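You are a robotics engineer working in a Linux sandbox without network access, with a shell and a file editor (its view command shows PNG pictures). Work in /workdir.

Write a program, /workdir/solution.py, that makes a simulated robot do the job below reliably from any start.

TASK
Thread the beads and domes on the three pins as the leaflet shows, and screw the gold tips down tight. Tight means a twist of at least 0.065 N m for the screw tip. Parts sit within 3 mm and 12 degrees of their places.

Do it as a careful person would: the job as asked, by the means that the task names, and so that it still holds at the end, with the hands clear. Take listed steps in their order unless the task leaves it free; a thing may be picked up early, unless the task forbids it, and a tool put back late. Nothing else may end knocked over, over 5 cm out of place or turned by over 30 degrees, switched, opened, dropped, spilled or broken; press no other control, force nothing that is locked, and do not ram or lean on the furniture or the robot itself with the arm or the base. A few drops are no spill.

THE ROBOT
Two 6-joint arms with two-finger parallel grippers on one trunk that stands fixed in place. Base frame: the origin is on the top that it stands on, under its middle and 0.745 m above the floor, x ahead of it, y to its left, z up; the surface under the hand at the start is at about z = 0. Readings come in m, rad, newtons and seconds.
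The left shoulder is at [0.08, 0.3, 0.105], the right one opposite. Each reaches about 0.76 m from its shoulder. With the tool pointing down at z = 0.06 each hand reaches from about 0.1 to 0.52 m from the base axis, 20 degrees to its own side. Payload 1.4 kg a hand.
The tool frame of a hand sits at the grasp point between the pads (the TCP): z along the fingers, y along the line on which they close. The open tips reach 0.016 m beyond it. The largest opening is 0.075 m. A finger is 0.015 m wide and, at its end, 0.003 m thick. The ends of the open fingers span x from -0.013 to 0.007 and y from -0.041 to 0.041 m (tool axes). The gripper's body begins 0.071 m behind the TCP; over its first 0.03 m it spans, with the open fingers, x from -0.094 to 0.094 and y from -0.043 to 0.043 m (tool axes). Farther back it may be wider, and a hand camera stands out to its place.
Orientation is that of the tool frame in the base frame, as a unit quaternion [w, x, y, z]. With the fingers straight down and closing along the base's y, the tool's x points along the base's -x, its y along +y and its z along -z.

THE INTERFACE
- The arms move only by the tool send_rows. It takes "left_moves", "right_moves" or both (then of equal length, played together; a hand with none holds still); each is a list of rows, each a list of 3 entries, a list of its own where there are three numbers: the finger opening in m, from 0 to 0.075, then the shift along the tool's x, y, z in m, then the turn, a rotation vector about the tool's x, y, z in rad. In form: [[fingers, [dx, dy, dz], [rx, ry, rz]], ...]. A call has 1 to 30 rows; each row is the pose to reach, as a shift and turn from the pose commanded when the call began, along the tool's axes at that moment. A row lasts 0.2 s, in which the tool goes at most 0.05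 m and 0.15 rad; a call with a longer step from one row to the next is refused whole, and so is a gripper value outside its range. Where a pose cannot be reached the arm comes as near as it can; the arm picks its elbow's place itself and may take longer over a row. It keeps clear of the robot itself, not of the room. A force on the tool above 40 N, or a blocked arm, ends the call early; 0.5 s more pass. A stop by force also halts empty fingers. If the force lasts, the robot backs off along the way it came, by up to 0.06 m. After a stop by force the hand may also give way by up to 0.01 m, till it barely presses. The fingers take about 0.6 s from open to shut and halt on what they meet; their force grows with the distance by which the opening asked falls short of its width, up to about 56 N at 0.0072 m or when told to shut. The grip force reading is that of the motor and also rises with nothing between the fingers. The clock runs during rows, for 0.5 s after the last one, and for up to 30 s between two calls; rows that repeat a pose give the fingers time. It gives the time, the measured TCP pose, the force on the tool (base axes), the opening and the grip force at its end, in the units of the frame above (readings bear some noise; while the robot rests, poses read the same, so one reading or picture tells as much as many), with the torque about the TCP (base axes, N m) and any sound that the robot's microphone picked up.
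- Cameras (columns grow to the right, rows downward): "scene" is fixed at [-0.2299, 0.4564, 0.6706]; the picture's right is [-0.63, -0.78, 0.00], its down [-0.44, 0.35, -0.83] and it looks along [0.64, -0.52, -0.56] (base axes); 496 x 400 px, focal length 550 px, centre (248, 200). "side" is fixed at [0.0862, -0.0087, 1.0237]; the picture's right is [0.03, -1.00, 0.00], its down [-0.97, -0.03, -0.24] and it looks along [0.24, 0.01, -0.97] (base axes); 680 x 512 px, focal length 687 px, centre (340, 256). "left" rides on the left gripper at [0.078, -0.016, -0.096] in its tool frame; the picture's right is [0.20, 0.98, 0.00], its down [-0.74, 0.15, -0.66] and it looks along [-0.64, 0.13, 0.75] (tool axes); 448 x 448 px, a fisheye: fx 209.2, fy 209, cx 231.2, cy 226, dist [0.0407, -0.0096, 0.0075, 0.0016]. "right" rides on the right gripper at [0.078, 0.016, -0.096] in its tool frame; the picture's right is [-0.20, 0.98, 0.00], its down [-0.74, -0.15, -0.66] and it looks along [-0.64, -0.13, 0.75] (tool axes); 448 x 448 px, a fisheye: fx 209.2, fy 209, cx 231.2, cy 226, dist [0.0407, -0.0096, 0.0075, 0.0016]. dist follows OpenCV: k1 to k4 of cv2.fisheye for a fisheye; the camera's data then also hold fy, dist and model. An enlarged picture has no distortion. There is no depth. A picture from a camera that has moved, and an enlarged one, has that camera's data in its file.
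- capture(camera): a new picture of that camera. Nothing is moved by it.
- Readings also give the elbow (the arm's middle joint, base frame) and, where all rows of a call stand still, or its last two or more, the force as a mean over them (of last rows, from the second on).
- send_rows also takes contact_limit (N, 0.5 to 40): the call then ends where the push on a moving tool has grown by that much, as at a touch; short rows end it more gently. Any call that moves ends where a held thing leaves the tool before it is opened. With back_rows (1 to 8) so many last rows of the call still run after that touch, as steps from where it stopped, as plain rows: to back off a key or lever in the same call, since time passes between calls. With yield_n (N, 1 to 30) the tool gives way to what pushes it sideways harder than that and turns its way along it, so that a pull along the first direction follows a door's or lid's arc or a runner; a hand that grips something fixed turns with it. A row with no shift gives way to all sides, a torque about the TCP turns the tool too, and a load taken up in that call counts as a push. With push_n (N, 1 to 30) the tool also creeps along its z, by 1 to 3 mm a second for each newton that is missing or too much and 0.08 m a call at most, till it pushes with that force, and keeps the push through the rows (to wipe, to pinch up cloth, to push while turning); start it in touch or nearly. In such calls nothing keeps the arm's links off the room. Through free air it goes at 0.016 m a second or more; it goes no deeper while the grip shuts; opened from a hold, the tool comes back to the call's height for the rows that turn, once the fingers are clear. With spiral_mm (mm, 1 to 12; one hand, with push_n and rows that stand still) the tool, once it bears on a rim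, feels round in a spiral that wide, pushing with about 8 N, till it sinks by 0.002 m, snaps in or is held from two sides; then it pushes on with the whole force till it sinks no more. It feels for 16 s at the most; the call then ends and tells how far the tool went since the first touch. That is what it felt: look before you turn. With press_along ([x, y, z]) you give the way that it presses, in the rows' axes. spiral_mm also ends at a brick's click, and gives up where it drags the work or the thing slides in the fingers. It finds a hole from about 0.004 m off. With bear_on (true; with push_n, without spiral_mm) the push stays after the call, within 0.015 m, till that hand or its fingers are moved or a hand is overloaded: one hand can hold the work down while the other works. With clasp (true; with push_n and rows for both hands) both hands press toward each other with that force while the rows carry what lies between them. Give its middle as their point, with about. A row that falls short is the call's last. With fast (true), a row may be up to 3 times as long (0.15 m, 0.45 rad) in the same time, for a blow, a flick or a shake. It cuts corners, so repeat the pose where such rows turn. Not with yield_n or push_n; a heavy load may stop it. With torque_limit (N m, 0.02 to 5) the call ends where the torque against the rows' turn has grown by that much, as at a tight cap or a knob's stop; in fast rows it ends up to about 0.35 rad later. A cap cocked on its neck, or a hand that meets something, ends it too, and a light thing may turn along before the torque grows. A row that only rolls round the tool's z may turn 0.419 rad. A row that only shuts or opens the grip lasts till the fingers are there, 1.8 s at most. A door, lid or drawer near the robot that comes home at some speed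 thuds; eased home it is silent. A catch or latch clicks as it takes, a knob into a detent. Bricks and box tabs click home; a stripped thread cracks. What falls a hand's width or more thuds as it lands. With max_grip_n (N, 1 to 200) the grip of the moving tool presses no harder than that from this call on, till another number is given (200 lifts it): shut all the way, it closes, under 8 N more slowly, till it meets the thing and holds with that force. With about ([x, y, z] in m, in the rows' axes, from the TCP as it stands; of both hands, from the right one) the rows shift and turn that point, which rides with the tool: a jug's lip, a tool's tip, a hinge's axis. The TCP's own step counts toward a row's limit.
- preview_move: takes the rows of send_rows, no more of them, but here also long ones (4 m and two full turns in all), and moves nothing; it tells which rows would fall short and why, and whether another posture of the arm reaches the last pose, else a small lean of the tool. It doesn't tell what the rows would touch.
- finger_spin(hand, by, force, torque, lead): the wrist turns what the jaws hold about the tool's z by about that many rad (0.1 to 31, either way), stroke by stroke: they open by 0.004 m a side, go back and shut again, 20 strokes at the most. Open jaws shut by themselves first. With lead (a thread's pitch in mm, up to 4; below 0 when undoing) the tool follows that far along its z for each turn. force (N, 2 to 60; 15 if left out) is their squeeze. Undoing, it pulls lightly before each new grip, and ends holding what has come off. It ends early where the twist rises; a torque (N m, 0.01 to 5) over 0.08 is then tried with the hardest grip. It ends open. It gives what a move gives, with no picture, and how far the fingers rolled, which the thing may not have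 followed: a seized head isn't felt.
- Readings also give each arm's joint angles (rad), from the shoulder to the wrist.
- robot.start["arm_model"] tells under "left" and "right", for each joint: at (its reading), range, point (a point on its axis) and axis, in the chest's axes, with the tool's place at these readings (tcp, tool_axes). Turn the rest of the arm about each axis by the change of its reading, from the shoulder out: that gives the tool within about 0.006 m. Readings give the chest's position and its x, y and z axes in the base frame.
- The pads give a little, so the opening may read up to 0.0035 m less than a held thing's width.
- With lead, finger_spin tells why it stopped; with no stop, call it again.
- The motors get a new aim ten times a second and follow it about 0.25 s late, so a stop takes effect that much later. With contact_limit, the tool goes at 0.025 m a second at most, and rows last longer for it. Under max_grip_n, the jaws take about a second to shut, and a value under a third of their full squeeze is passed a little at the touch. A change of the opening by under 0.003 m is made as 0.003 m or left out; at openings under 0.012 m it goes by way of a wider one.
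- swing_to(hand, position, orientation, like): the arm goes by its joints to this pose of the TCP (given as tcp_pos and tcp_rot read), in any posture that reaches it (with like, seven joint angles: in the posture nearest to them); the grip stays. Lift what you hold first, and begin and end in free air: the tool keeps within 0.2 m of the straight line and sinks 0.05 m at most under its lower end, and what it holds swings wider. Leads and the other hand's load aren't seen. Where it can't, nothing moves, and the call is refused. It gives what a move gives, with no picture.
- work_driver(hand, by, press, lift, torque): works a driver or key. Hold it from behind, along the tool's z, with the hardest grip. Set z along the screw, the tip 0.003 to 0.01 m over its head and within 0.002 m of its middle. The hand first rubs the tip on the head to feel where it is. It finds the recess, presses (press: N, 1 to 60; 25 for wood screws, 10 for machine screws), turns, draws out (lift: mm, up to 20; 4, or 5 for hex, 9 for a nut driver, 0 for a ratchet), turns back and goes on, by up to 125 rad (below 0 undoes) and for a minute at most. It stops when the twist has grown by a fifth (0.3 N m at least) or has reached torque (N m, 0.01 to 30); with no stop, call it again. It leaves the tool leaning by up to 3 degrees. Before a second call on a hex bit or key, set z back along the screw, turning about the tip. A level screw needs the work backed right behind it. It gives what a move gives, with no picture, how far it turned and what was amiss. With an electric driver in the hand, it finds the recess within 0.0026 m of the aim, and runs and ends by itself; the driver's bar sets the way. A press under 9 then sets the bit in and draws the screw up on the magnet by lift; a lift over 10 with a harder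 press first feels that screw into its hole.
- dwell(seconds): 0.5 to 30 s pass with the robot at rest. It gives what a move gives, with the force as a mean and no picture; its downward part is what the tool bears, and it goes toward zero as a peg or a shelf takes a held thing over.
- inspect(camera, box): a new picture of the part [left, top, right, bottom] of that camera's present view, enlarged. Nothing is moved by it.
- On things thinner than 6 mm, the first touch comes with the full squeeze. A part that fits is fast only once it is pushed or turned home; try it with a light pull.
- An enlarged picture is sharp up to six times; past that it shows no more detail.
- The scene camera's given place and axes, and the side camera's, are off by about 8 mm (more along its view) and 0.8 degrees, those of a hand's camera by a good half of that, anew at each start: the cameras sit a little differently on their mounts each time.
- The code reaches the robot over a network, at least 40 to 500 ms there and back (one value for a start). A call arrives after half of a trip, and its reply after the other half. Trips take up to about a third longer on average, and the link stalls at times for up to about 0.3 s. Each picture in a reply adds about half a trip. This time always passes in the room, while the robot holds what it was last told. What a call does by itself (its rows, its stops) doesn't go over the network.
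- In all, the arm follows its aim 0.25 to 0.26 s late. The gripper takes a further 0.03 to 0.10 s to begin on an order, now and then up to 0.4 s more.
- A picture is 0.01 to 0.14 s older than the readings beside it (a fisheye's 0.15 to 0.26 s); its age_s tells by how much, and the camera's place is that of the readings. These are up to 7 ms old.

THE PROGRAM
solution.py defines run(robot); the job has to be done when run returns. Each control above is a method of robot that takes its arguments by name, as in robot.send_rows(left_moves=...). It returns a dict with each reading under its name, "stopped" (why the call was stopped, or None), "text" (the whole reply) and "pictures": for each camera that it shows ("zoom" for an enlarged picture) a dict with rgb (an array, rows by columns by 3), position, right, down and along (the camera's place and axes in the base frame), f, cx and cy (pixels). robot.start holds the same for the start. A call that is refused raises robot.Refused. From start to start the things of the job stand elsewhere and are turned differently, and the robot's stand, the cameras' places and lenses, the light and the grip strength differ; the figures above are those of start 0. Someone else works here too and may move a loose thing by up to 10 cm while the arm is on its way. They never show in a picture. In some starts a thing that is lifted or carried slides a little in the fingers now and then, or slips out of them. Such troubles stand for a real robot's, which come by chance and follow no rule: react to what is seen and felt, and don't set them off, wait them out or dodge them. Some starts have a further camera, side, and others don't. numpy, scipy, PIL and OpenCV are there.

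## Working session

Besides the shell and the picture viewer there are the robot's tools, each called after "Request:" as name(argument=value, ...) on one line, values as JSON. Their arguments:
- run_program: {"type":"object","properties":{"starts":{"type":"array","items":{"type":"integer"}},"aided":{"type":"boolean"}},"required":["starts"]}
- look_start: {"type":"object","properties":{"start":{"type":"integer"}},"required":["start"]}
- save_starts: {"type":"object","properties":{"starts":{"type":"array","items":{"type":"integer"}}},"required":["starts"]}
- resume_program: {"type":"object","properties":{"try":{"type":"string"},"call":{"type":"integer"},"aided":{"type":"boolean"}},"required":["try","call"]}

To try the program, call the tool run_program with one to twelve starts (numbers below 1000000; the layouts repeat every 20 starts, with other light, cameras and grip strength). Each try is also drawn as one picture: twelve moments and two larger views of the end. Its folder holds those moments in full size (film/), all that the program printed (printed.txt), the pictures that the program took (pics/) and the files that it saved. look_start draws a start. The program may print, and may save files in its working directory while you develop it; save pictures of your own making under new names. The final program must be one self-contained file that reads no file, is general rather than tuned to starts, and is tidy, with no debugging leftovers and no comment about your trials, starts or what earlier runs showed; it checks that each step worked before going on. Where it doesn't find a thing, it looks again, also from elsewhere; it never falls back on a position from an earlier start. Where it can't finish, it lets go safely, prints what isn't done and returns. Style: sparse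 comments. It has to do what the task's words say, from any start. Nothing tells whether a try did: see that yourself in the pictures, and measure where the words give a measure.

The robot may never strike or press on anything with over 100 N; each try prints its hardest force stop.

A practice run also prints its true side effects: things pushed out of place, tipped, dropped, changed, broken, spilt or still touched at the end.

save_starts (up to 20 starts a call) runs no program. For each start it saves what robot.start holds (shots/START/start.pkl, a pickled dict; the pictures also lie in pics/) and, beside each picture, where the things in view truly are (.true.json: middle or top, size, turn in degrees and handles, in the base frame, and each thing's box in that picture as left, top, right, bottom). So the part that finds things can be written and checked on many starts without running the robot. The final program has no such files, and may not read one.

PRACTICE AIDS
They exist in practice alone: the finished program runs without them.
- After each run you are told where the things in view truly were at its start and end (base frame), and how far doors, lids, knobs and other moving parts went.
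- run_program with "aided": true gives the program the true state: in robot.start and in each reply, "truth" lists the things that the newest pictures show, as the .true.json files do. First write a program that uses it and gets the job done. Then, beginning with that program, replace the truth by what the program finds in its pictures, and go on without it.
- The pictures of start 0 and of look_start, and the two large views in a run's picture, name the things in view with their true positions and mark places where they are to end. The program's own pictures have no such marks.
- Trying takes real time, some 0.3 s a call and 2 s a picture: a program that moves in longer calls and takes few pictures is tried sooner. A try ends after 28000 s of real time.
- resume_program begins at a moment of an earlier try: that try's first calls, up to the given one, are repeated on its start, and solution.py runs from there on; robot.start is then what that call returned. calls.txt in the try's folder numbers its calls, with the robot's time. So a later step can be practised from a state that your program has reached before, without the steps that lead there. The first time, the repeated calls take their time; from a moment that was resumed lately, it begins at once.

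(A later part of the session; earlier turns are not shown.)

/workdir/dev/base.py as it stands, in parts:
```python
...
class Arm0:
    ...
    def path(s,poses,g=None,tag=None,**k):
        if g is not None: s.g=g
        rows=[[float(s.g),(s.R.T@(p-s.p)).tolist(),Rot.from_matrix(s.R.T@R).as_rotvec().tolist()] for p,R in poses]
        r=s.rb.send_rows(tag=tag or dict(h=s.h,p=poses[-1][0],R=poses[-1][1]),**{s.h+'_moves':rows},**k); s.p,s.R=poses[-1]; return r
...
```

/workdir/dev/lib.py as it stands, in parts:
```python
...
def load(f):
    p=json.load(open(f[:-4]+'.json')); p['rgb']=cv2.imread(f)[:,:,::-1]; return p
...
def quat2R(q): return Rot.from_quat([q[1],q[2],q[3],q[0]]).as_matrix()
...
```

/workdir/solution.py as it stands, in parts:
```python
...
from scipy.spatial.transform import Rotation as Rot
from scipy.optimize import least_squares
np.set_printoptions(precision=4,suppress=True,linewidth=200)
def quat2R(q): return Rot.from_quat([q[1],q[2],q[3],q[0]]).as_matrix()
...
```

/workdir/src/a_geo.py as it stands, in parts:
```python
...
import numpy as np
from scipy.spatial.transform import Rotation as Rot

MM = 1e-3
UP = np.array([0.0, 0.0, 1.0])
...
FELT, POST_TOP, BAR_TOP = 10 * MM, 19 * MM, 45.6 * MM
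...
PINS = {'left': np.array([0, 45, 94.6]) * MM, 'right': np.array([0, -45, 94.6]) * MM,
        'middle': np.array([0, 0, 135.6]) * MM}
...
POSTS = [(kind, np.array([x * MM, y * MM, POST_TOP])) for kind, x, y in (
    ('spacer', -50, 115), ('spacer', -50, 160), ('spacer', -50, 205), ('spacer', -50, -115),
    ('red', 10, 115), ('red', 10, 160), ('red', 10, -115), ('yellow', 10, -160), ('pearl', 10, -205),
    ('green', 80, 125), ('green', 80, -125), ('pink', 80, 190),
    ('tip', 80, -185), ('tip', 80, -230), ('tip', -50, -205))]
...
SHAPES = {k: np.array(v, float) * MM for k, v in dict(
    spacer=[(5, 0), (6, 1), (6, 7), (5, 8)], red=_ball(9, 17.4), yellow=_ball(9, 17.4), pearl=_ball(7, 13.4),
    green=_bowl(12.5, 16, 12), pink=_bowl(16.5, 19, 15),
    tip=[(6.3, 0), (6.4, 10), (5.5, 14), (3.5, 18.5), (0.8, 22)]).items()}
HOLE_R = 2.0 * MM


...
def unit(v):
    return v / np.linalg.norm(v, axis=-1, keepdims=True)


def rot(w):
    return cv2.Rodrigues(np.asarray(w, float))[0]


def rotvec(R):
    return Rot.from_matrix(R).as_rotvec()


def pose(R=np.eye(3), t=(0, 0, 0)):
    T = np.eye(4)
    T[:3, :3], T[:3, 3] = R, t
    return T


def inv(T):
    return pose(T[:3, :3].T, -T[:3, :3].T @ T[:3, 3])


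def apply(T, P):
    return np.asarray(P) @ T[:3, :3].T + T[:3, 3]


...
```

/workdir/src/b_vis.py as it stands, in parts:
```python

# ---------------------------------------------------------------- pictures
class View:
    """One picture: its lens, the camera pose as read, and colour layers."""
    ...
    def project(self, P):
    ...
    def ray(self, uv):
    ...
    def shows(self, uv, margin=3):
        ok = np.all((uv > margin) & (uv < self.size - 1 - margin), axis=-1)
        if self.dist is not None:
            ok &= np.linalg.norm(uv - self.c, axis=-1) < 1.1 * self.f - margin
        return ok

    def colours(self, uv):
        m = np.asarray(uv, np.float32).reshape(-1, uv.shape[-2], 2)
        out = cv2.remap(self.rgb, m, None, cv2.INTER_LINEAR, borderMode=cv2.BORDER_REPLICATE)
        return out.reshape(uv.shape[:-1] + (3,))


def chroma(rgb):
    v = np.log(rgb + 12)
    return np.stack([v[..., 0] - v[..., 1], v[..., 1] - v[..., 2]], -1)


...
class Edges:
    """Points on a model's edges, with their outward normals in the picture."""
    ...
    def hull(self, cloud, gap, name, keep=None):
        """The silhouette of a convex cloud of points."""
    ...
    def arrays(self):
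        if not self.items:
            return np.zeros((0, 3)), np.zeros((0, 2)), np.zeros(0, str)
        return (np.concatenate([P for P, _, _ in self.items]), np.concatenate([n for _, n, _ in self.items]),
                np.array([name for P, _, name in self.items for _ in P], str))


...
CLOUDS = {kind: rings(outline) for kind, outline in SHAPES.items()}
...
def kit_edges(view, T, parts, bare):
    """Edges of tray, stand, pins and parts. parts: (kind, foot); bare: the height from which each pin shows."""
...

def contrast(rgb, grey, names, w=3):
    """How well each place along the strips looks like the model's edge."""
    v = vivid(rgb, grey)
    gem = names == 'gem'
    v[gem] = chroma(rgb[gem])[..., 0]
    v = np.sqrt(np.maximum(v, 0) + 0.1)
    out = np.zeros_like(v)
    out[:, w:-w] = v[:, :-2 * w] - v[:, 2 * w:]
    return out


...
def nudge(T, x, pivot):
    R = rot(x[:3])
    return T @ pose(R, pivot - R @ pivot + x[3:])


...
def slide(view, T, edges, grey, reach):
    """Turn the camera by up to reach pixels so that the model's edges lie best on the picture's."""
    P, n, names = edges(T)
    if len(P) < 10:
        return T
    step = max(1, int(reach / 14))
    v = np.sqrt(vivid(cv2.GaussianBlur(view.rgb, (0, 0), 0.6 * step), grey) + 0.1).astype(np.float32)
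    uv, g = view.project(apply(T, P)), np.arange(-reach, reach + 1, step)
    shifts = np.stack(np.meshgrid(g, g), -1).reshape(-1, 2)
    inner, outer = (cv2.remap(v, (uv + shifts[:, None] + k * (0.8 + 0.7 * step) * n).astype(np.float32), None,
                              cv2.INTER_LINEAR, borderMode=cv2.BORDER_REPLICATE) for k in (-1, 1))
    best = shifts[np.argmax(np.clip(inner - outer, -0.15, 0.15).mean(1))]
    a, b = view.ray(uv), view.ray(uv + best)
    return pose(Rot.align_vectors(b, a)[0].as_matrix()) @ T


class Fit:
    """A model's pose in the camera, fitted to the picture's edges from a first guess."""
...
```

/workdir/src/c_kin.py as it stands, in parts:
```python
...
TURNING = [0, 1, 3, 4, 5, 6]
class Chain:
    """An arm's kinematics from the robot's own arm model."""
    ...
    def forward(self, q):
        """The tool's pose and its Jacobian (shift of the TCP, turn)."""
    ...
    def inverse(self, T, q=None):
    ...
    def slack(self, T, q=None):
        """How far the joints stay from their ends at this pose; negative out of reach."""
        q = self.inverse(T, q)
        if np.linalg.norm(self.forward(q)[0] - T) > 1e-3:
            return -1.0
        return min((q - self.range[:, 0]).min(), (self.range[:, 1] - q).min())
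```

```bash
cd /workdir; cat > dev/t8.py <<'E'
exec(open('/workdir/dev/lib.py').read())
def kit_truth(s):
    th={}
    for c in('scene','side'):
        f=f'shots/{s}/pics/000_{c}.true.json'
        if os.path.exists(f):
            for t in json.load(open(f))['things']: th[tuple(t['centre'])]=t
    P=[t for t in th.values() if t['name'] in('spacer bead','silk bead','pearl bead','small dome','large dome','screw tip')]
    c=np.mean([t['centre'] for t in P],0); R=rot(UP*np.radians(P[0]['yaw']+90)); o=c+R@[-0.0133,0.0183,0]; o[2]=0
    return pose(R,o),len(P)
def mint(C,p,m):
    b=C.points[0]; az=np.arctan2(*(p-b)[1::-1]); ok=[t for t in range(-10,50,2) if C.slack(pose(rot(UP*az)@rot([0,np.pi-np.radians(t),0]),p))>m]
    return (ok[0],ok[-1]) if ok else None
if __name__=='__main__':
  for s in range(20):
    K,n=kit_truth(s); st=pickle.load(open(f'shots/{s}/start.pkl','rb')); C={h:Chain(st,h) for h in('left','right')}
    out=[]
    for h,sg in(('left',1),('right',-1)):
        r=[np.linalg.norm(apply(K,p)[:2]-C[h].points[0][:2]) for k,p in POSTS if p[1]*sg>0]
        out.append('%s parts %.2f-%.2f'%(h[0],min(r),max(r)))
        for name,top in PINS.items():
            p=apply(K,top); out.append('%s %.2f %s/%s'%(name[0],np.linalg.norm(p[:2]-C[h].points[0][:2]),(mint(C[h],p+[0,0,0.015],0.0)or[0])[0],(mint(C[h],p+[0,0,0.045],0.1)or[99])[0]))
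    print(s,n,K[:2,3],' | '.join(out))
E
python3 dev/t8.py
```

```text
0 15 [ 0.36 -0.02] l parts 0.26-0.41 | l 0.40 2/8 | r 0.47 12/18 | m 0.44 12/20 | r parts 0.27-0.42 | l 0.44 6/12 | r 0.38 -2/6 | m 0.41 8/16
1 15 [0.34 0.  ] l parts 0.23-0.39 | l 0.37 -2/6 | r 0.44 8/14 | m 0.41 8/16 | r parts 0.27-0.42 | l 0.45 8/14 | r 0.39 -2/8 | m 0.41 8/16
2 15 [ 0.34 -0.06] l parts 0.28-0.43 | l 0.43 4/12 | r 0.50 16/22 | m 0.46 16/22 | r parts 0.24-0.38 | l 0.40 0/8 | r 0.34 -6/4 | m 0.37 4/12
3 15 [ 0.31 -0.02] l parts 0.25-0.40 | l 0.37 -2/6 | r 0.44 6/14 | m 0.41 8/16 | r parts 0.20-0.35 | l 0.41 2/10 | r 0.34 -8/2 | m 0.37 4/14
4 15 [ 0.29 -0.04] l parts 0.24-0.39 | l 0.38 -2/6 | r 0.45 8/14 | m 0.41 8/16 | r parts 0.17-0.32 | l 0.39 -2/6 | r 0.31 -10/0 | m 0.35 2/12
5 15 [0.28 0.04] l parts 0.19-0.34 | l 0.31 -10/0 | r 0.38 -2/6 | m 0.34 2/10 | r parts 0.21-0.36 | l 0.44 8/14 | r 0.37 -4/6 | m 0.40 8/16
6 15 [0.27 0.02] l parts 0.18-0.33 | l 0.32 -10/0 | r 0.39 -2/8 | m 0.35 2/12 | r parts 0.20-0.36 | l 0.43 4/12 | r 0.35 -6/4 | m 0.39 6/14
7 15 [ 0.23 -0.03] l parts 0.18-0.33 | l 0.33 -8/2 | r 0.41 2/10 | m 0.37 4/12 | r parts 0.13-0.28 | l 0.36 -4/4 | r 0.28 -10/-2 | m 0.32 -2/10
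8 15 [ 0.24 -0.05] l parts 0.19-0.34 | l 0.35 -6/4 | r 0.43 6/12 | m 0.39 6/14 | r parts 0.14-0.29 | l 0.35 -6/4 | r 0.28 -10/-2 | m 0.31 -2/10
9 15 [ 0.26 -0.02] l parts 0.19-0.34 | l 0.34 -8/2 | r 0.42 2/10 | m 0.38 4/14 | r parts 0.17-0.32 | l 0.39 -2/8 | r 0.31 -10/0 | m 0.35 2/12
10 15 [0.34 0.14] l parts 0.21-0.34 | l 0.30 -10/0 | r 0.35 -6/4 | m 0.32 -2/10 | r parts 0.34-0.49 | l 0.55 30/32 | r 0.48 14/20 | m 0.52 26/30
11 15 [ 0.26 -0.02] l parts 0.19-0.34 | l 0.34 -8/2 | r 0.41 2/10 | m 0.38 4/14 | r parts 0.17-0.32 | l 0.39 -2/8 | r 0.31 -10/0 | m 0.35 2/12
12 15 [ 0.26 -0.01] l parts 0.20-0.35 | l 0.33 -8/2 | r 0.41 2/10 | m 0.37 4/12 | r parts 0.16-0.31 | l 0.39 0/8 | r 0.32 -10/0 | m 0.35 2/12
13 15 [ 0.26 -0.04] l parts 0.19-0.34 | l 0.35 -6/4 | r 0.44 6/12 | m 0.39 6/14 | r parts 0.16-0.31 | l 0.36 -4/4 | r 0.29 -10/0 | m 0.32 -2/10
14 15 [ 0.27 -0.03] l parts 0.19-0.34 | l 0.35 -6/4 | r 0.43 4/12 | m 0.39 6/14 | r parts 0.18-0.33 | l 0.38 -2/6 | r 0.31 -10/0 | m 0.34 0/10
15 15 [ 0.29 -0.03] l parts 0.22-0.37 | l 0.37 -4/6 | r 0.44 8/14 | m 0.40 8/16 | r parts 0.20-0.35 | l 0.39 0/8 | r 0.32 -10/2 | m 0.35 2/12
16 15 [ 0.3  -0.01] l parts 0.21-0.36 | l 0.36 -4/4 | r 0.43 6/12 | m 0.40 6/14 | r parts 0.23-0.37 | l 0.41 2/10 | r 0.34 -6/4 | m 0.37 4/14
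17 15 [0.34 0.13] l parts 0.21-0.35 | l 0.30 -10/0 | r 0.36 -4/4 | m 0.33 0/10 | r parts 0.33-0.48 | l 0.54 28/30 | r 0.47 12/18 | m 0.51 24/30
18 15 [ 0.32 -0.06] l parts 0.26-0.41 | l 0.41 2/10 | r 0.48 14/20 | m 0.45 14/20 | r parts 0.22-0.36 | l 0.38 -2/6 | r 0.33 -8/2 | m 0.35 2/12
19 15 [0.34 0.02] l parts 0.22-0.37 | l 0.36 -4/4 | r 0.43 4/12 | m 0.39 6/14 | r parts 0.28-0.43 | l 0.46 10/16 | r 0.40 0/8 | m 0.43 10/18
```

```bash
cd /workdir; cat > src/c_find.py <<'E'


# ---------------------------------------------------------------- finding things
HUES = {'red': (1.05, -0.16), 'pink': (1.04, -0.57), 'green': (-0.75, 0.33), 'yellow': (0.25, 1.15)}


def fingers(opening, shape=FINGERTIP):
    return [(shape + [0, opening / 2, 0]) * [1, s, 1] for s in (-1, 1)]


def shade(rgb):
    return -np.log(rgb.max(-1) + 12)


def darkness(rgb, grey, names):
    return step(shade(rgb))


def find_fingers(view, T, opening):
    """The tool's pose in its own camera, from the outline of the fingertips."""
    def edges(T):
        e = Edges(view, T)
        for cloud in fingers(opening):
            e.hull(cloud, 3, 'finger', lambda P: P[:, 2] > cloud[:, 2].min() + MM)
        return e.arrays()

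    P, n, _ = edges(T)
    g = np.arange(-18, 18.1, 1.2) * MM
    shifts = np.stack(np.meshgrid(g, g, g[::2]), -1).reshape(-1, 3)
    uv, wide = view.project(apply(T, P) + shifts[:, None]), view.f / 140
    dark = shade(cv2.GaussianBlur(view.rgb, (0, 0), 0.5 * wide))
    inner, outer = (cv2.remap(dark, (uv + k * wide * n).astype(np.float32), None, cv2.INTER_LINEAR,
                              borderMode=cv2.BORDER_REPLICATE) for k in (-1, 1))
    guess = pose(t=shifts[np.argmax(np.tanh(2 * (inner - outer)).mean(1))]) @ T
    return Fit(view, guess, edges, None, inv(T)[:3, 3], [0.004] * 3 + [0.02] * 3, (6, 4, 2, 2), T, darkness, 0.08)


def median_grey(view):
    uv = np.stack(np.meshgrid(*(np.arange(0, n, 4) for n in view.size)), -1).reshape(-1, 2)
    return np.median(chroma(view.colours(uv[view.shows(uv)][None])[0]), 0)


def spots(view, grey, kind):
    near = np.linalg.norm(chroma(cv2.GaussianBlur(view.rgb, (0, 0), 0.7)) - grey - HUES[kind], axis=-1) < 0.3
    _, _, stats, centres = cv2.connectedComponentsWithStats(near.astype(np.uint8))
    return centres[1:][stats[1:, cv2.CC_STAT_AREA] >= 8]


def kit_guesses(view, grey, parts, count=4):
    """Likely poses of the kit in the camera, from the pattern of its coloured parts."""
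    marks = []
    for kind, foot in parts:
        uv = spots(view, grey, kind) if kind in HUES else []
        if len(uv):
            middle, rays = foot + UP * HEIGHT[kind] / 2, view.ray(uv)
            d = rays @ view.read[:3, :3].T
            ground = view.read[:3, 3] + d * ((middle[2] - view.read[2, 3]) / np.minimum(d[:, 2], -0.05))[:, None]
            marks.append((middle, rays, ground))
    if len(marks) < 3:
        return
    ranked = []
    for yaw in np.radians(np.arange(-180, 180, 4)):
        R = rot(UP * yaw)
        origins = [ground - R @ middle for middle, _, ground in marks]
        every = np.concatenate(origins)
        gaps = [np.linalg.norm(every[:, None] - o, axis=-1) for o in origins]
        weights = np.array([np.exp(-0.5 * (g.min(1) / 0.03) ** 2) for g in gaps])
        k = weights.sum(0).argmax()
        ranked.append((weights[:, k], pose(R, every[k]), [rays[g[k].argmin()] for g, (_, rays, _) in zip(gaps, marks)]))
    P = np.array([middle for middle, _, _ in marks])
    for weights, K, rays in sorted(ranked, key=lambda r: -r[0].sum())[:count]:
        T = inv(view.read) @ K
        eye, used = inv(T)[:3, 3], weights > 0.02

        def misses(x):
            return np.r_[(unit(apply(nudge(T, x, eye), P)) - rays)[used].ravel() / 0.008, x / [0.06, 0.06, 0.2, 0.05, 0.05, 0.015]]

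        yield nudge(T, least_squares(misses, np.zeros(6), loss='soft_l1').x, eye)
E
mv src/c_kin.py src/d_kin.py
python3 - <<'E'
import re
s=open('/workdir/src/a_geo.py').read()
s=s.replace("from scipy.spatial.transform","from scipy.optimize import least_squares\nfrom scipy.spatial.transform")
s=s.replace("HOLE_R = 2.0 * MM\n","""RADIUS = {kind: outline[:, 0].max() for kind, outline in SHAPES.items()}
HEIGHT = {kind: outline[:, 1].max() for kind, outline in SHAPES.items()}
HOLE_R = 2.0 * MM

# One finger in the tool frame, with y counted from its pad.
FINGERTIP = np.array([(x, y - 0.15, z) for xs, y, z in (
    ((-5.7, 5.7), 0, 16), ((-5.7, 5.7), 3, 16.9), ((-27.5, 5.5), 0.53, -8), ((-27.5, 5.5), 7.6, -8)) for x in xs]) * MM
FINGER = np.r_[FINGERTIP, np.array([(x, y, -45) for x in (-62, 13) for y in (0, 24)]) * MM]
""")
open('/workdir/src/a_geo.py','w').write(s)
s=open('/workdir/src/b_vis.py').read()
s=s.replace('''def contrast(rgb, grey, names, w=3):''','''def step(v, w=3):
    out = np.zeros_like(v)
    out[:, w:-w] = v[:, :-2 * w] - v[:, 2 * w:]
    return out


def contrast(rgb, grey, names):''')
s=s.replace('''    v = np.sqrt(np.maximum(v, 0) + 0.1)
    out = np.zeros_like(v)
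    out[:, w:-w] = v[:, :-2 * w] - v[:, 2 * w:]
    return out
''','''    return step(np.sqrt(np.maximum(v, 0) + 0.1))
''')
s=s.replace("    step = max(1, int(reach / 14))","    pitch = max(1, int(reach / 14))").replace("0.6 * step)","0.6 * pitch)").replace("reach + 1, step)","reach + 1, pitch)").replace("0.7 * step)","0.7 * pitch)")
open('/workdir/src/b_vis.py','w').write(s)
E
sed -i 's/\[a-c\]_/[a-z]_/' dev/lib.py
cat > src/e_hand.py <<'E'


class Trouble(Exception):
    """A step did not work."""


# Per joint, in rad: friction while sliding, the jolt that frees it, sag under gravity, half the backlash.
DRAG = np.array([8, 18, 15, 13, 11, 9]) * 1e-3
JOLT = np.array([14, 31, 29, 23, 17, 15]) * 1e-3
SAG = np.array([0, -3, -4, 0, 0, 0]) * 1e-3
PLAY = np.array([3.5, 0, 0, 0, 2, 1.2]) * 1e-3
PINCH = np.array([-1, 0, 10.5]) * MM


def tool_pose(point, heading, tilt):
    """The tool with its pinch at point, leaning towards heading."""
    R = rot(UP * heading) @ rot([0, np.pi - tilt, 0])
    return pose(R, point - R @ PINCH)


def between(A, B, pace):
    w = rotvec(A[:3, :3].T @ B[:3, :3])
    n = int(np.ceil(max(np.linalg.norm(B[:3, 3] - A[:3, 3]) / pace, np.linalg.norm(w) / 0.11, 1)))
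    return [pose(A[:3, :3] @ rot(w * s), A[:3, 3] + s * (B[:3, 3] - A[:3, 3])) for s in np.arange(1, n + 1) / n]


class Arm:
    """One soft arm, led past its friction and backlash."""

    def __init__(self, robot, side):
        self.robot, self.side, self.chain = robot, side, Chain(robot.start, side)
        self.q = self.link = self.chain.at
        self.drag, self.sag, self.jolt = DRAG.copy(), SAG.copy(), np.array([JOLT, JOLT])
        self.note(robot.start)
        self.aim, self.opening = self.read, min(self.width, 0.075)

    def note(self, reply):
        w, x, y, z = reply[f'{self.side}_tcp_rot']
        self.read = pose(Rot.from_quat([x, y, z, w]).as_matrix(), reply[f'{self.side}_tcp_pos'])
        self.q = self.chain.inverse(self.read, np.array(reply[f'{self.side}_joint angles'])[TURNING])
        self.link = np.clip(self.link, self.q - PLAY, self.q + PLAY)
        self.width = reply[f'{self.side}_grip_width']
        return reply

    def swing(self, T):
        x, y, z, w = Rot.from_matrix(T[:3, :3]).as_quat().tolist()
        self.note(self.robot.swing_to(hand=self.side, position=T[:3, 3].tolist(), orientation=[w, x, y, z]))
        self.aim = T

    def send(self, poses, **options):
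        rows = []
        for T in poses:
            last = rows[-1] if rows else self.aim
            D = inv(last) @ T
            fits = np.linalg.norm(D[:3, 3]) < 0.049 and np.linalg.norm(rotvec(D[:3, :3])) < 0.148
            rows += [T] if fits else between(last, T, 0.04)
        for i in range(0, len(rows), 30):
            steps = [inv(self.aim) @ T for T in rows[i:i + 30]]
            moves = [[float(self.opening), D[:3, 3].tolist(), rotvec(D[:3, :3]).tolist()] for D in steps]
            reply = self.note(self.robot.send_rows(**{f'{self.side}_moves': moves}, **options))
            self.aim = self.aim @ steps[-1]
            if reply['stopped']:
                self.aim = self.read
                raise Trouble(f'the {self.side} arm was stopped: {reply["stopped"]}')

    def drive(self, joints, **options):
        self.send([self.chain.forward(q)[0] for q in joints], **options)

    def follow(self, goals, pace):
        """Straight lines through these joint angles."""
        rows, q, mark, turn, way = [], self.link, self.link, self.link, np.zeros(6)
        for goal in goals:
            for T in between(self.chain.forward(q)[0], self.chain.forward(goal)[0], pace):
                q = self.chain.inverse(T, q)
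                moves = np.abs(q - mark) > 1.5e-3
                new = np.where(moves, np.sign(q - mark), way)
                turn, mark, way = np.where(new != way, mark, turn), np.where(moves, q, mark), new
                rows.append(np.where(way == 0, self.q, q + way * (PLAY + self.drag)) + self.sag)
        self.link = self.link - way
        self.drive(rows + rows[-1:])
        miss = np.clip(q + way * PLAY - self.q, -0.01, 0.01) * (np.abs(q - turn) > 0.03)
        self.sag = np.clip(self.sag + 0.3 * miss, SAG - DRAG, SAG + DRAG)
        self.drag = np.clip(self.drag + 0.3 * way * miss, 0.3 * DRAG, 2 * DRAG)

    def pinch(self):
        return apply(self.chain.forward(self.link)[0], PINCH)

    def trim(self, shift, tolerance, tries=8):
        """Shift the pinch a little by jolting shoulder and wrist, while friction holds the other joints."""
        goal, joints = self.pinch() + shift, [1, 3, 4]
        for _ in range(tries):
            J = self.chain.forward(self.link)[1]
            J = (J[:3] + np.cross(J[3:].T, self.read[:3, :3] @ PINCH).T)[:, joints]
            need = np.zeros(6)
            need[joints] = np.linalg.solve(J, goal - self.pinch())
            need[joints] *= np.abs(need[joints]) * np.linalg.norm(J, axis=0) > [1.5 * MM, tolerance, tolerance]
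            if not need.any():
                return
            way, before = np.sign(need), self.q
            need = np.abs(way) * (self.link + need + way * PLAY - self.q)
            side = (way > 0).astype(int), np.arange(6)
            rest = self.q + self.sag + need
            self.drive([rest + way * self.jolt[side], rest + 0.4 * way * self.drag])
            short = way * (0.8 * need - (self.q - before))
            self.jolt[side] = np.clip(self.jolt[side] + np.clip(0.7 * short, -3e-3, 2e-3), 0.4 * JOLT, 2 * JOLT)

    def grip(self, opening, force=None):
        self.opening = opening
        self.drive([self.q + self.sag] * 2, **({'max_grip_n': force} if force else {}))


class Kit:
    """Where the kit stands, and what stands where in it."""

    def __init__(self):
        self.T = None
        self.waiting = list(POSTS)
        self.stacks = {pin: [] for pin in PINS}

    def seat(self, pin):
        return np.r_[PINS[pin][:2], BAR_TOP + sum(HEIGHT[kind] for kind, _ in self.stacks[pin])]

    def parts(self):
        return self.waiting + [part for stack in self.stacks.values() for part in stack]

    def edges(self, view, T):
        return kit_edges(view, T, self.parts(), {pin: self.seat(pin)[2] for pin in PINS})


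class Hand(Arm):
    """An arm that tells from its camera where it truly is. Poses are in the kit's frame."""

    def __init__(self, robot, side, kit):
        super().__init__(robot, side)
        self.kit, self.errors, self.held = kit, [], None
        self.lens = self.picture()
        self.grey = median_grey(self.lens)
        self.mount = inv(self.lens.read) @ self.read

    def picture(self, points=None, margin=8):
        """The camera's whole view, or that part enlarged which shows these points (camera frame)."""
        if points is None:
            return View(self.robot.capture(camera=self.side)['pictures'][self.side])
        uv = self.lens.project(points)
        half = np.clip(np.ptp(uv, axis=0).max() / 2 + margin, 36, 130)
        u, v = np.clip((uv.min(0) + uv.max(0)) / 2, half, self.lens.size - half)
        box = [int(u) - int(half), int(v) - int(half), int(u) + int(half), int(v) + int(half)]
        return View(self.robot.inspect(camera=self.side, box=box)['pictures']['zoom'])

    def calibrate(self):
        view = self.picture(apply(self.mount, np.concatenate(fingers(self.width))), 25)
        fit = find_fingers(view, self.mount, self.width)
        if fit.share > 0.7:
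            self.mount = fit.T
        return fit.share > 0.7

    def error(self, q):
        """True less read joint angles, as last seen near this posture."""
        gaps = [np.linalg.norm(q - at) + 0.01 * min(age, 10) for age, (at, _) in enumerate(self.errors)]
        return self.errors[int(np.argmin(gaps))][1] if gaps else np.zeros(6)

    def tool(self):
        return inv(self.kit.T) @ self.chain.forward(self.link + self.error(self.link))[0]

    def joints(self, T):
        q = self.chain.inverse(self.kit.T @ T, self.link)
        return q - self.error(q - self.error(q))

    def go(self, *goals, pace=0.035):
        self.follow([self.joints(T) for T in goals], pace)

    def unscreened(self, view, T, edges):
        """Those edges that neither the fingers nor the held part cover."""
        P, n, names = edges
        screen = np.zeros(view.rgb.shape[:2], np.uint8)
        for cloud in fingers(self.width, FINGER) + ([apply(self.held[1], CLOUDS[self.held[0]])] if self.held else []):
            outline = np.clip(view.project(apply(self.mount, cloud)), -5000, 5000)
            cv2.fillConvexPoly(screen, cv2.convexHull(outline.astype(np.int32)), 1)
        u, v = np.clip(np.rint(view.project(apply(T, P))), 0, view.size - 1).astype(int).T
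        ok = cv2.dilate(screen, np.ones((7, 7)))[v, u] == 0
        return P[ok], n[ok], names[ok]

    def fit_kit(self, view, T, doubt):
        def edges(T):
            return self.unscreened(view, T, self.kit.edges(view, T))

        T = slide(view, T, edges, self.grey, int(doubt * view.f))
        return Fit(view, T, edges, self.grey, inv(T)[:3, 3], [doubt] * 3 + [doubt / 5] * 3, (10, 6, 3, 2))

    def adopt(self, fit):
        q = self.chain.inverse(self.kit.T @ inv(fit.T) @ self.mount, self.link)
        self.errors.insert(0, (self.link, q - self.link))

    def survey(self):
        """Find the kit anywhere in view."""
        view = self.picture()
        fits = [self.fit_kit(view, T, 0.08) for T in kit_guesses(view, self.grey, self.kit.parts())]
        fit = max(fits, key=lambda f: f.count, default=None)
        if fit is None or fit.share < 0.5 or fit.count < 100:
            return False
        if self.kit.T is None:
            seen = view.read @ fit.T
            R = rot(UP * np.arctan2(seen[1, 0], seen[0, 0]))
            self.kit.T = pose(R, (self.read[:3, 3] - R @ (inv(fit.T) @ self.mount)[:3, 3]) * [1, 1, 0])
        self.adopt(fit)
        return True

    def look(self, points=None, doubt=0.12):
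        T = self.mount @ inv(self.tool())
        view = self.picture(None if points is None else apply(T, points))
        fit = self.fit_kit(view, T, doubt)
        if fit.share < 0.5 or fit.count < 60:
            raise Trouble(f'the {self.side} hand has lost sight of the kit')
        self.adopt(fit)
        return view
E
cat > dev/base.py <<'E'


# ======== dev only
import pickle, time, os, traceback
np.set_printoptions(precision=2,suppress=True,linewidth=200)
LOG=[]; FITS=[]
class Rec:
    def __init__(s,robot): s.r=robot; s.start=robot.start; s.last=robot.start; s.Refused=robot.Refused; LOG.append(('start',{},s.strip(robot.start),None))
    def strip(s,r):
        d=dict(r); d['pictures']={c:{k:v for k,v in p.items() if k!='rgb'} for c,p in r.get('pictures',{}).items()}; return d
    def __getattr__(s,n):
        def f(**k):
            r=getattr(s.r,n)(**k); LOG.append((n,k,s.strip(r),[x.name for x in traceback.extract_stack()[-9:-1]]))
            if 'left_tcp_pos' in r: s.last=r
            return r
        return f
def save(): pickle.dump(LOG,open('log.pkl','wb')); pickle.dump(FITS,open('fits.pkl','wb'))
_fi=Fit.__init__
def _fit(s,view,T,*a,**k):
    _fi(s,view,T,*a,**k); FITS.append(dict(call=len(LOG)-1,T0=T,by=[x.name for x in traceback.extract_stack()[-5:-1]],**s.__dict__))
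Fit.__init__=_fit
def say(*a):
    open('notes.txt','a').write(' '.join(str(x) for x in (len(LOG)-1,'t=%.0f'%next((l[2]['time_s'] for l in LOG[::-1] if 'time_s' in l[2]),0))+a)+'\n')
E
cat > dev/e5.py <<'E'
def run(robot):
    rb=Rec(robot)
    try:
        kit=Kit(); H={s:Hand(rb,s,kit) for s in('left','right')}
        for s,sg in(('left',1),('right',-1)):
            h=H[s]; m0=h.mount; say(s,'cal',h.calibrate(),FITS[-1]['share'],(inv(h.mount)[:3,3]-inv(m0)[:3,3])*1e3)
            h.swing(tool_pose(np.array([0.30,0.27*sg,0.22]),-0.3*sg,0.35))
            h.opening=0.035
            h.follow([h.chain.inverse(tool_pose(np.array([0.25,0.17*sg,0.22]),-0.6*sg,0.3),h.q)],0.035)
            say(s,'cal',h.calibrate(),FITS[-1]['share'],(inv(h.mount)[:3,3]-inv(m0)[:3,3])*1e3)
            say('survey',h.survey(),[(round(f['share'],2),f['count']) for f in FITS[-4:]],kit.T[:3,3],h.errors[0][1]*1e3)
            for i in ((1,4,9,11) if s=='left' else (3,7,8,10,12)):
                kind,foot=POSTS[i]; b=apply(inv(kit.T),h.chain.points[0]); az=np.arctan2(*(foot-b)[1::-1]); r=np.linalg.norm((foot-b)[:2])
                if r<0.23: continue
                for up in (0.06,0.025):
                    G=tool_pose(foot+UP*(up+HEIGHT[kind]),az,0.3); h.go(G); h.look()
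                    say(kind,up,'err',(apply(h.tool(),PINCH)-apply(G,PINCH))*1e3,'dq',h.errors[0][1]*1e3,round(FITS[-1]['share'],2),FITS[-1]['count'])
                h.picture(apply(h.mount@inv(h.tool()),CLOUDS[kind]+foot)); FITS.append(dict(call=len(LOG)-1,by=['part'],T=FITS[-1]['T'],part=i))
                h.go(tool_pose(foot+UP*0.07,az,0.3))
            say('drag',h.drag*1e3,'sag',h.sag*1e3)
            h.go(tool_pose(foot+UP*0.16,az,0.35),inv(kit.T)@tool_pose(np.array([0.30,0.33*sg,0.2]),0,0.35))
    except Exception: say(traceback.format_exc())
    save()
E
cat > dev/mk.sh <<'E'
#!/bin/sh
cd /workdir; cat src/[a-z]_*.py dev/base.py dev/$1.py > solution.py; python3 -c "import ast;ast.parse(open('solution.py').read())"
E
chmod +x dev/mk.sh; dev/mk.sh e5
cat > dev/t9.py <<'E'
exec(open('/workdir/dev/lib.py').read())
import time
for s in range(0,20,2):
    st=pickle.load(open(f'shots/{s}/start.pkl','rb')); o=[]
    for h in('left','right'):
        v=View(st['pictures'][h]); T=inv(v.read)@pose(quat2R(st[h+'_tcp_rot']),st[h+'_tcp_pos']); t=time.time(); F=find_fingers(v,T,st[h+'_grip_width'])
        o+=[round(F.share,2),(inv(F.T)[:3,3]-inv(T)[:3,3])*1e3,round(time.time()-t,2),len(list(kit_guesses(v,median_grey(v),POSTS)))]
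    print(s,*o)
E
python3 dev/t9.py
```

```text
0 0.78 [-1.74  2.05 -1.53] 0.14 4 1.0 [-3.82 -4.52  2.01] 0.08 4
2 0.74 [-0.7  -1.04 -4.32] 0.08 4 1.0 [-9.59  6.57  7.19] 0.08 4
4 0.88 [ 2.3  -6.76  0.94] 0.08 4 1.0 [-1.56  7.38 -1.06] 0.08 4
6 0.91 [-4.82  3.95  9.31] 0.08 4 0.92 [-2.27  5.49 -1.45] 0.08 4
8 0.8 [ 1.84 -2.1  -4.54] 0.08 4 1.0 [-3.78 -0.84  9.36] 0.08 4
10 0.85 [-3.51  3.71  9.26] 0.08 4 1.0 [-6.56  2.82  1.77] 0.08 0
12 1.0 [-0.6  -0.79  7.14] 0.08 4 0.97 [ 1.49  1.36 -5.43] 0.1 4
14 0.97 [ 2.59 -3.46 -3.11] 0.08 4 1.0 [-3.85 -0.72  3.89] 0.08 4
16 0.78 [0.87 5.54 4.27] 0.08 4 1.0 [-1.12  0.66 -4.5 ] 0.08 4
18 0.97 [3.57 0.5  3.13] 0.08 4 1.0 [-5.34 -0.52  4.73] 0.08 4
```

Request:
run_program(starts=[0,2,10], aided=true)

```text
start 0: the program ran to its end; ended at 57 s after 68 calls; force stops 0; side effects: none; picture: runs/008_start0/film.png
truly, at the start (base frame, m): spacer bead middle [0.298, 0.088, 0.023], turned -86.0 degrees; silk bead middle [0.357, 0.092, 0.028], turned -86.0 degrees; small dome middle [0.427, 0.107, 0.027], turned -86.0 degrees; spacer bead middle [0.294, 0.133, 0.023], turned -86.0 degrees; silk bead middle [0.354, 0.137, 0.028], turned -86.0 degrees; small dome middle [0.444, -0.142, 0.027], turned -86.0 degrees; spacer bead middle [0.291, 0.178, 0.023], turned -86.0 degrees; silk bead middle [0.377, -0.182, 0.028], turned -86.0 degrees; pearl bead middle [0.38, -0.227, 0.026], turned -86.0 degrees; silk bead middle [0.374, -0.137, 0.028], turned -86.0 degrees; spacer bead middle [0.314, -0.142, 0.023], turned -86.0 degrees; large dome middle [0.422, 0.172, 0.028], turned -86.0 degrees; screw tip middle [0.449, -0.202, 0.03], turned -86.0 degrees; screw tip middle [0.452, -0.247, 0.03], turned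 -86.0 degrees; screw tip middle [0.32, -0.231, 0.03], turned -86.0 degrees; orange t-shirt middle [0.347, 0.417, 0.032], its own corners (two of the hem, then the upper outer ends) [[0.269, 0.407, 0.001], [0.34, 0.42, 0.001], [0.403, 0.322, 0.001], [0.287, 0.489, 0.001]], the middle of its top edge [0.433, 0.4, 0.005], 20% lying open
truly, at the end (base frame, m): spacer bead middle [0.298, 0.088, 0.023], turned -86.0 degrees; silk bead middle [0.357, 0.092, 0.028], turned -86.0 degrees; small dome middle [0.427, 0.107, 0.027], turned -86.0 degrees; spacer bead middle [0.294, 0.133, 0.023], turned -86.0 degrees; silk bead middle [0.354, 0.137, 0.028], turned -86.0 degrees; small dome middle [0.444, -0.142, 0.027], turned -86.0 degrees; spacer bead middle [0.291, 0.178, 0.023], turned -86.0 degrees; silk bead middle [0.377, -0.182, 0.028], turned -86.0 degrees; pearl bead middle [0.38, -0.227, 0.026], turned -86.0 degrees; silk bead middle [0.374, -0.137, 0.028], turned -86.0 degrees; spacer bead middle [0.314, -0.142, 0.023], turned -86.0 degrees; large dome middle [0.422, 0.172, 0.028], turned -86.0 degrees; screw tip middle [0.449, -0.202, 0.03], turned -86.0 degrees; screw tip middle [0.452, -0.247, 0.03], turned -86.0 degrees; screw tip middle [0.32, -0.231, 0.03], turned -86.0 degrees; orange t-shirt middle [0.347, 0.417, 0.032], its own corners (two of the hem, then the upper outer ends) [[0.269, 0.407, 0.001], [0.34, 0.42, 0.001], [0.403, 0.322, 0.001], [0.287, 0.489, 0.001]], the middle of its top edge [0.433, 0.4, 0.005], 20% lying open

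start 2: the program ran to its end; ended at 85 s after 68 calls; force stops 0; side effects: none; picture: runs/008_start2/film.png
truly, at the start (base frame, m): spacer bead middle [0.293, 0.053, 0.023], turned -89.0 degrees; silk bead middle [0.353, 0.053, 0.028], turned -89.0 degrees; small dome middle [0.423, 0.064, 0.027], turned -89.0 degrees; spacer bead middle [0.293, 0.098, 0.023], turned -89.0 degrees; silk bead middle [0.353, 0.098, 0.028], turned -89.0 degrees; small dome middle [0.426, -0.186, 0.027], turned -89.0 degrees; spacer bead middle [0.292, 0.143, 0.023], turned -89.0 degrees; silk bead middle [0.356, -0.222, 0.028], turned -89.0 degrees; pearl bead middle [0.357, -0.267, 0.026], turned -89.0 degrees; silk bead middle [0.356, -0.177, 0.028], turned -89.0 degrees; spacer bead middle [0.296, -0.177, 0.023], turned -89.0 degrees; large dome middle [0.423, 0.129, 0.028], turned -89.0 degrees; screw tip middle [0.427, -0.246, 0.03], turned -89.0 degrees; screw tip middle [0.427, -0.291, 0.03], turned -89.0 degrees; screw tip middle [0.297, -0.267, 0.03], turned -89.0 degrees; orange t-shirt middle [0.363, 0.378, 0.032], its own corners (two of the hem, then the upper outer ends) [[0.284, 0.372, 0.001], [0.356, 0.381, 0.001], [0.413, 0.28, 0.001], [0.308, 0.454, 0.001]], the middle of its top edge [0.447, 0.356, 0.005], 20% lying open
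truly, at the end (base frame, m): spacer bead middle [0.293, 0.053, 0.023], turned -89.0 degrees; silk bead middle [0.353, 0.053, 0.028], turned -89.0 degrees; small dome middle [0.423, 0.064, 0.027], turned -89.0 degrees; spacer bead middle [0.293, 0.098, 0.023], turned -89.0 degrees; silk bead middle [0.353, 0.098, 0.028], turned -89.0 degrees; small dome middle [0.426, -0.186, 0.027], turned -89.0 degrees; spacer bead middle [0.292, 0.143, 0.023], turned -89.0 degrees; silk bead middle [0.356, -0.222, 0.028], turned -89.0 degrees; pearl bead middle [0.357, -0.267, 0.026], turned -89.0 degrees; silk bead middle [0.356, -0.177, 0.028], turned -89.0 degrees; spacer bead middle [0.296, -0.177, 0.023], turned -89.0 degrees; large dome middle [0.423, 0.129, 0.028], turned -89.0 degrees; screw tip middle [0.427, -0.246, 0.03], turned -89.0 degrees; screw tip middle [0.427, -0.291, 0.03], turned -89.0 degrees; screw tip middle [0.297, -0.267, 0.03], turned -89.0 degrees; orange t-shirt middle [0.363, 0.378, 0.032], its own corners (two of the hem, then the upper outer ends) [[0.284, 0.372, 0.001], [0.356, 0.381, 0.001], [0.413, 0.28, 0.001], [0.308, 0.454, 0.001]], the middle of its top edge [0.447, 0.356, 0.005], 20% lying open

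start 10: the program ran to its end; ended at 65 s after 62 calls; force stops 0; side effects: none; picture: runs/008_start10/film.png
truly, at the start (base frame, m): spacer bead middle [0.275, 0.247, 0.023], turned -84.0 degrees; silk bead middle [0.334, 0.253, 0.028], turned -84.0 degrees; small dome middle [0.403, 0.27, 0.027], turned -84.0 degrees; spacer bead middle [0.27, 0.292, 0.023], turned -84.0 degrees; silk bead middle [0.33, 0.298, 0.028], turned -84.0 degrees; small dome middle [0.428, 0.021, 0.027], turned -84.0 degrees; spacer bead middle [0.266, 0.337, 0.023], turned -84.0 degrees; silk bead middle [0.362, -0.021, 0.028], turned -84.0 degrees; pearl bead middle [0.366, -0.065, 0.026], turned -84.0 degrees; silk bead middle [0.357, 0.024, 0.028], turned -84.0 degrees; spacer bead middle [0.297, 0.018, 0.023], turned -84.0 degrees; large dome middle [0.397, 0.335, 0.028], turned -84.0 degrees; screw tip middle [0.434, -0.038, 0.03], turned -84.0 degrees; screw tip middle [0.438, -0.083, 0.03], turned -84.0 degrees; screw tip middle [0.306, -0.071, 0.03], turned -84.0 degrees; lumba bar middle [0.336, 0.138, 0.076], turned -84.0 degrees
truly, at the end (base frame, m): spacer bead middle [0.275, 0.247, 0.023], turned -84.0 degrees; silk bead middle [0.334, 0.253, 0.028], turned -84.0 degrees; small dome middle [0.403, 0.27, 0.027], turned -84.0 degrees; spacer bead middle [0.27, 0.292, 0.023], turned -84.0 degrees; silk bead middle [0.33, 0.298, 0.028], turned -84.0 degrees; small dome middle [0.428, 0.021, 0.027], turned -84.0 degrees; spacer bead middle [0.266, 0.337, 0.023], turned -84.0 degrees; silk bead middle [0.362, -0.021, 0.028], turned -84.0 degrees; pearl bead middle [0.366, -0.065, 0.026], turned -84.0 degrees; silk bead middle [0.357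, 0.024, 0.028], turned -84.0 degrees; spacer bead middle [0.297, 0.018, 0.023], turned -84.0 degrees; large dome middle [0.397, 0.335, 0.028], turned -84.0 degrees; screw tip middle [0.434, -0.038, 0.03], turned -84.0 degrees; screw tip middle [0.438, -0.083, 0.03], turned -84.0 degrees; screw tip middle [0.306, -0.071, 0.03], turned -84.0 degrees; lumba bar middle [0.336, 0.138, 0.076], turned -84.0 degrees
```

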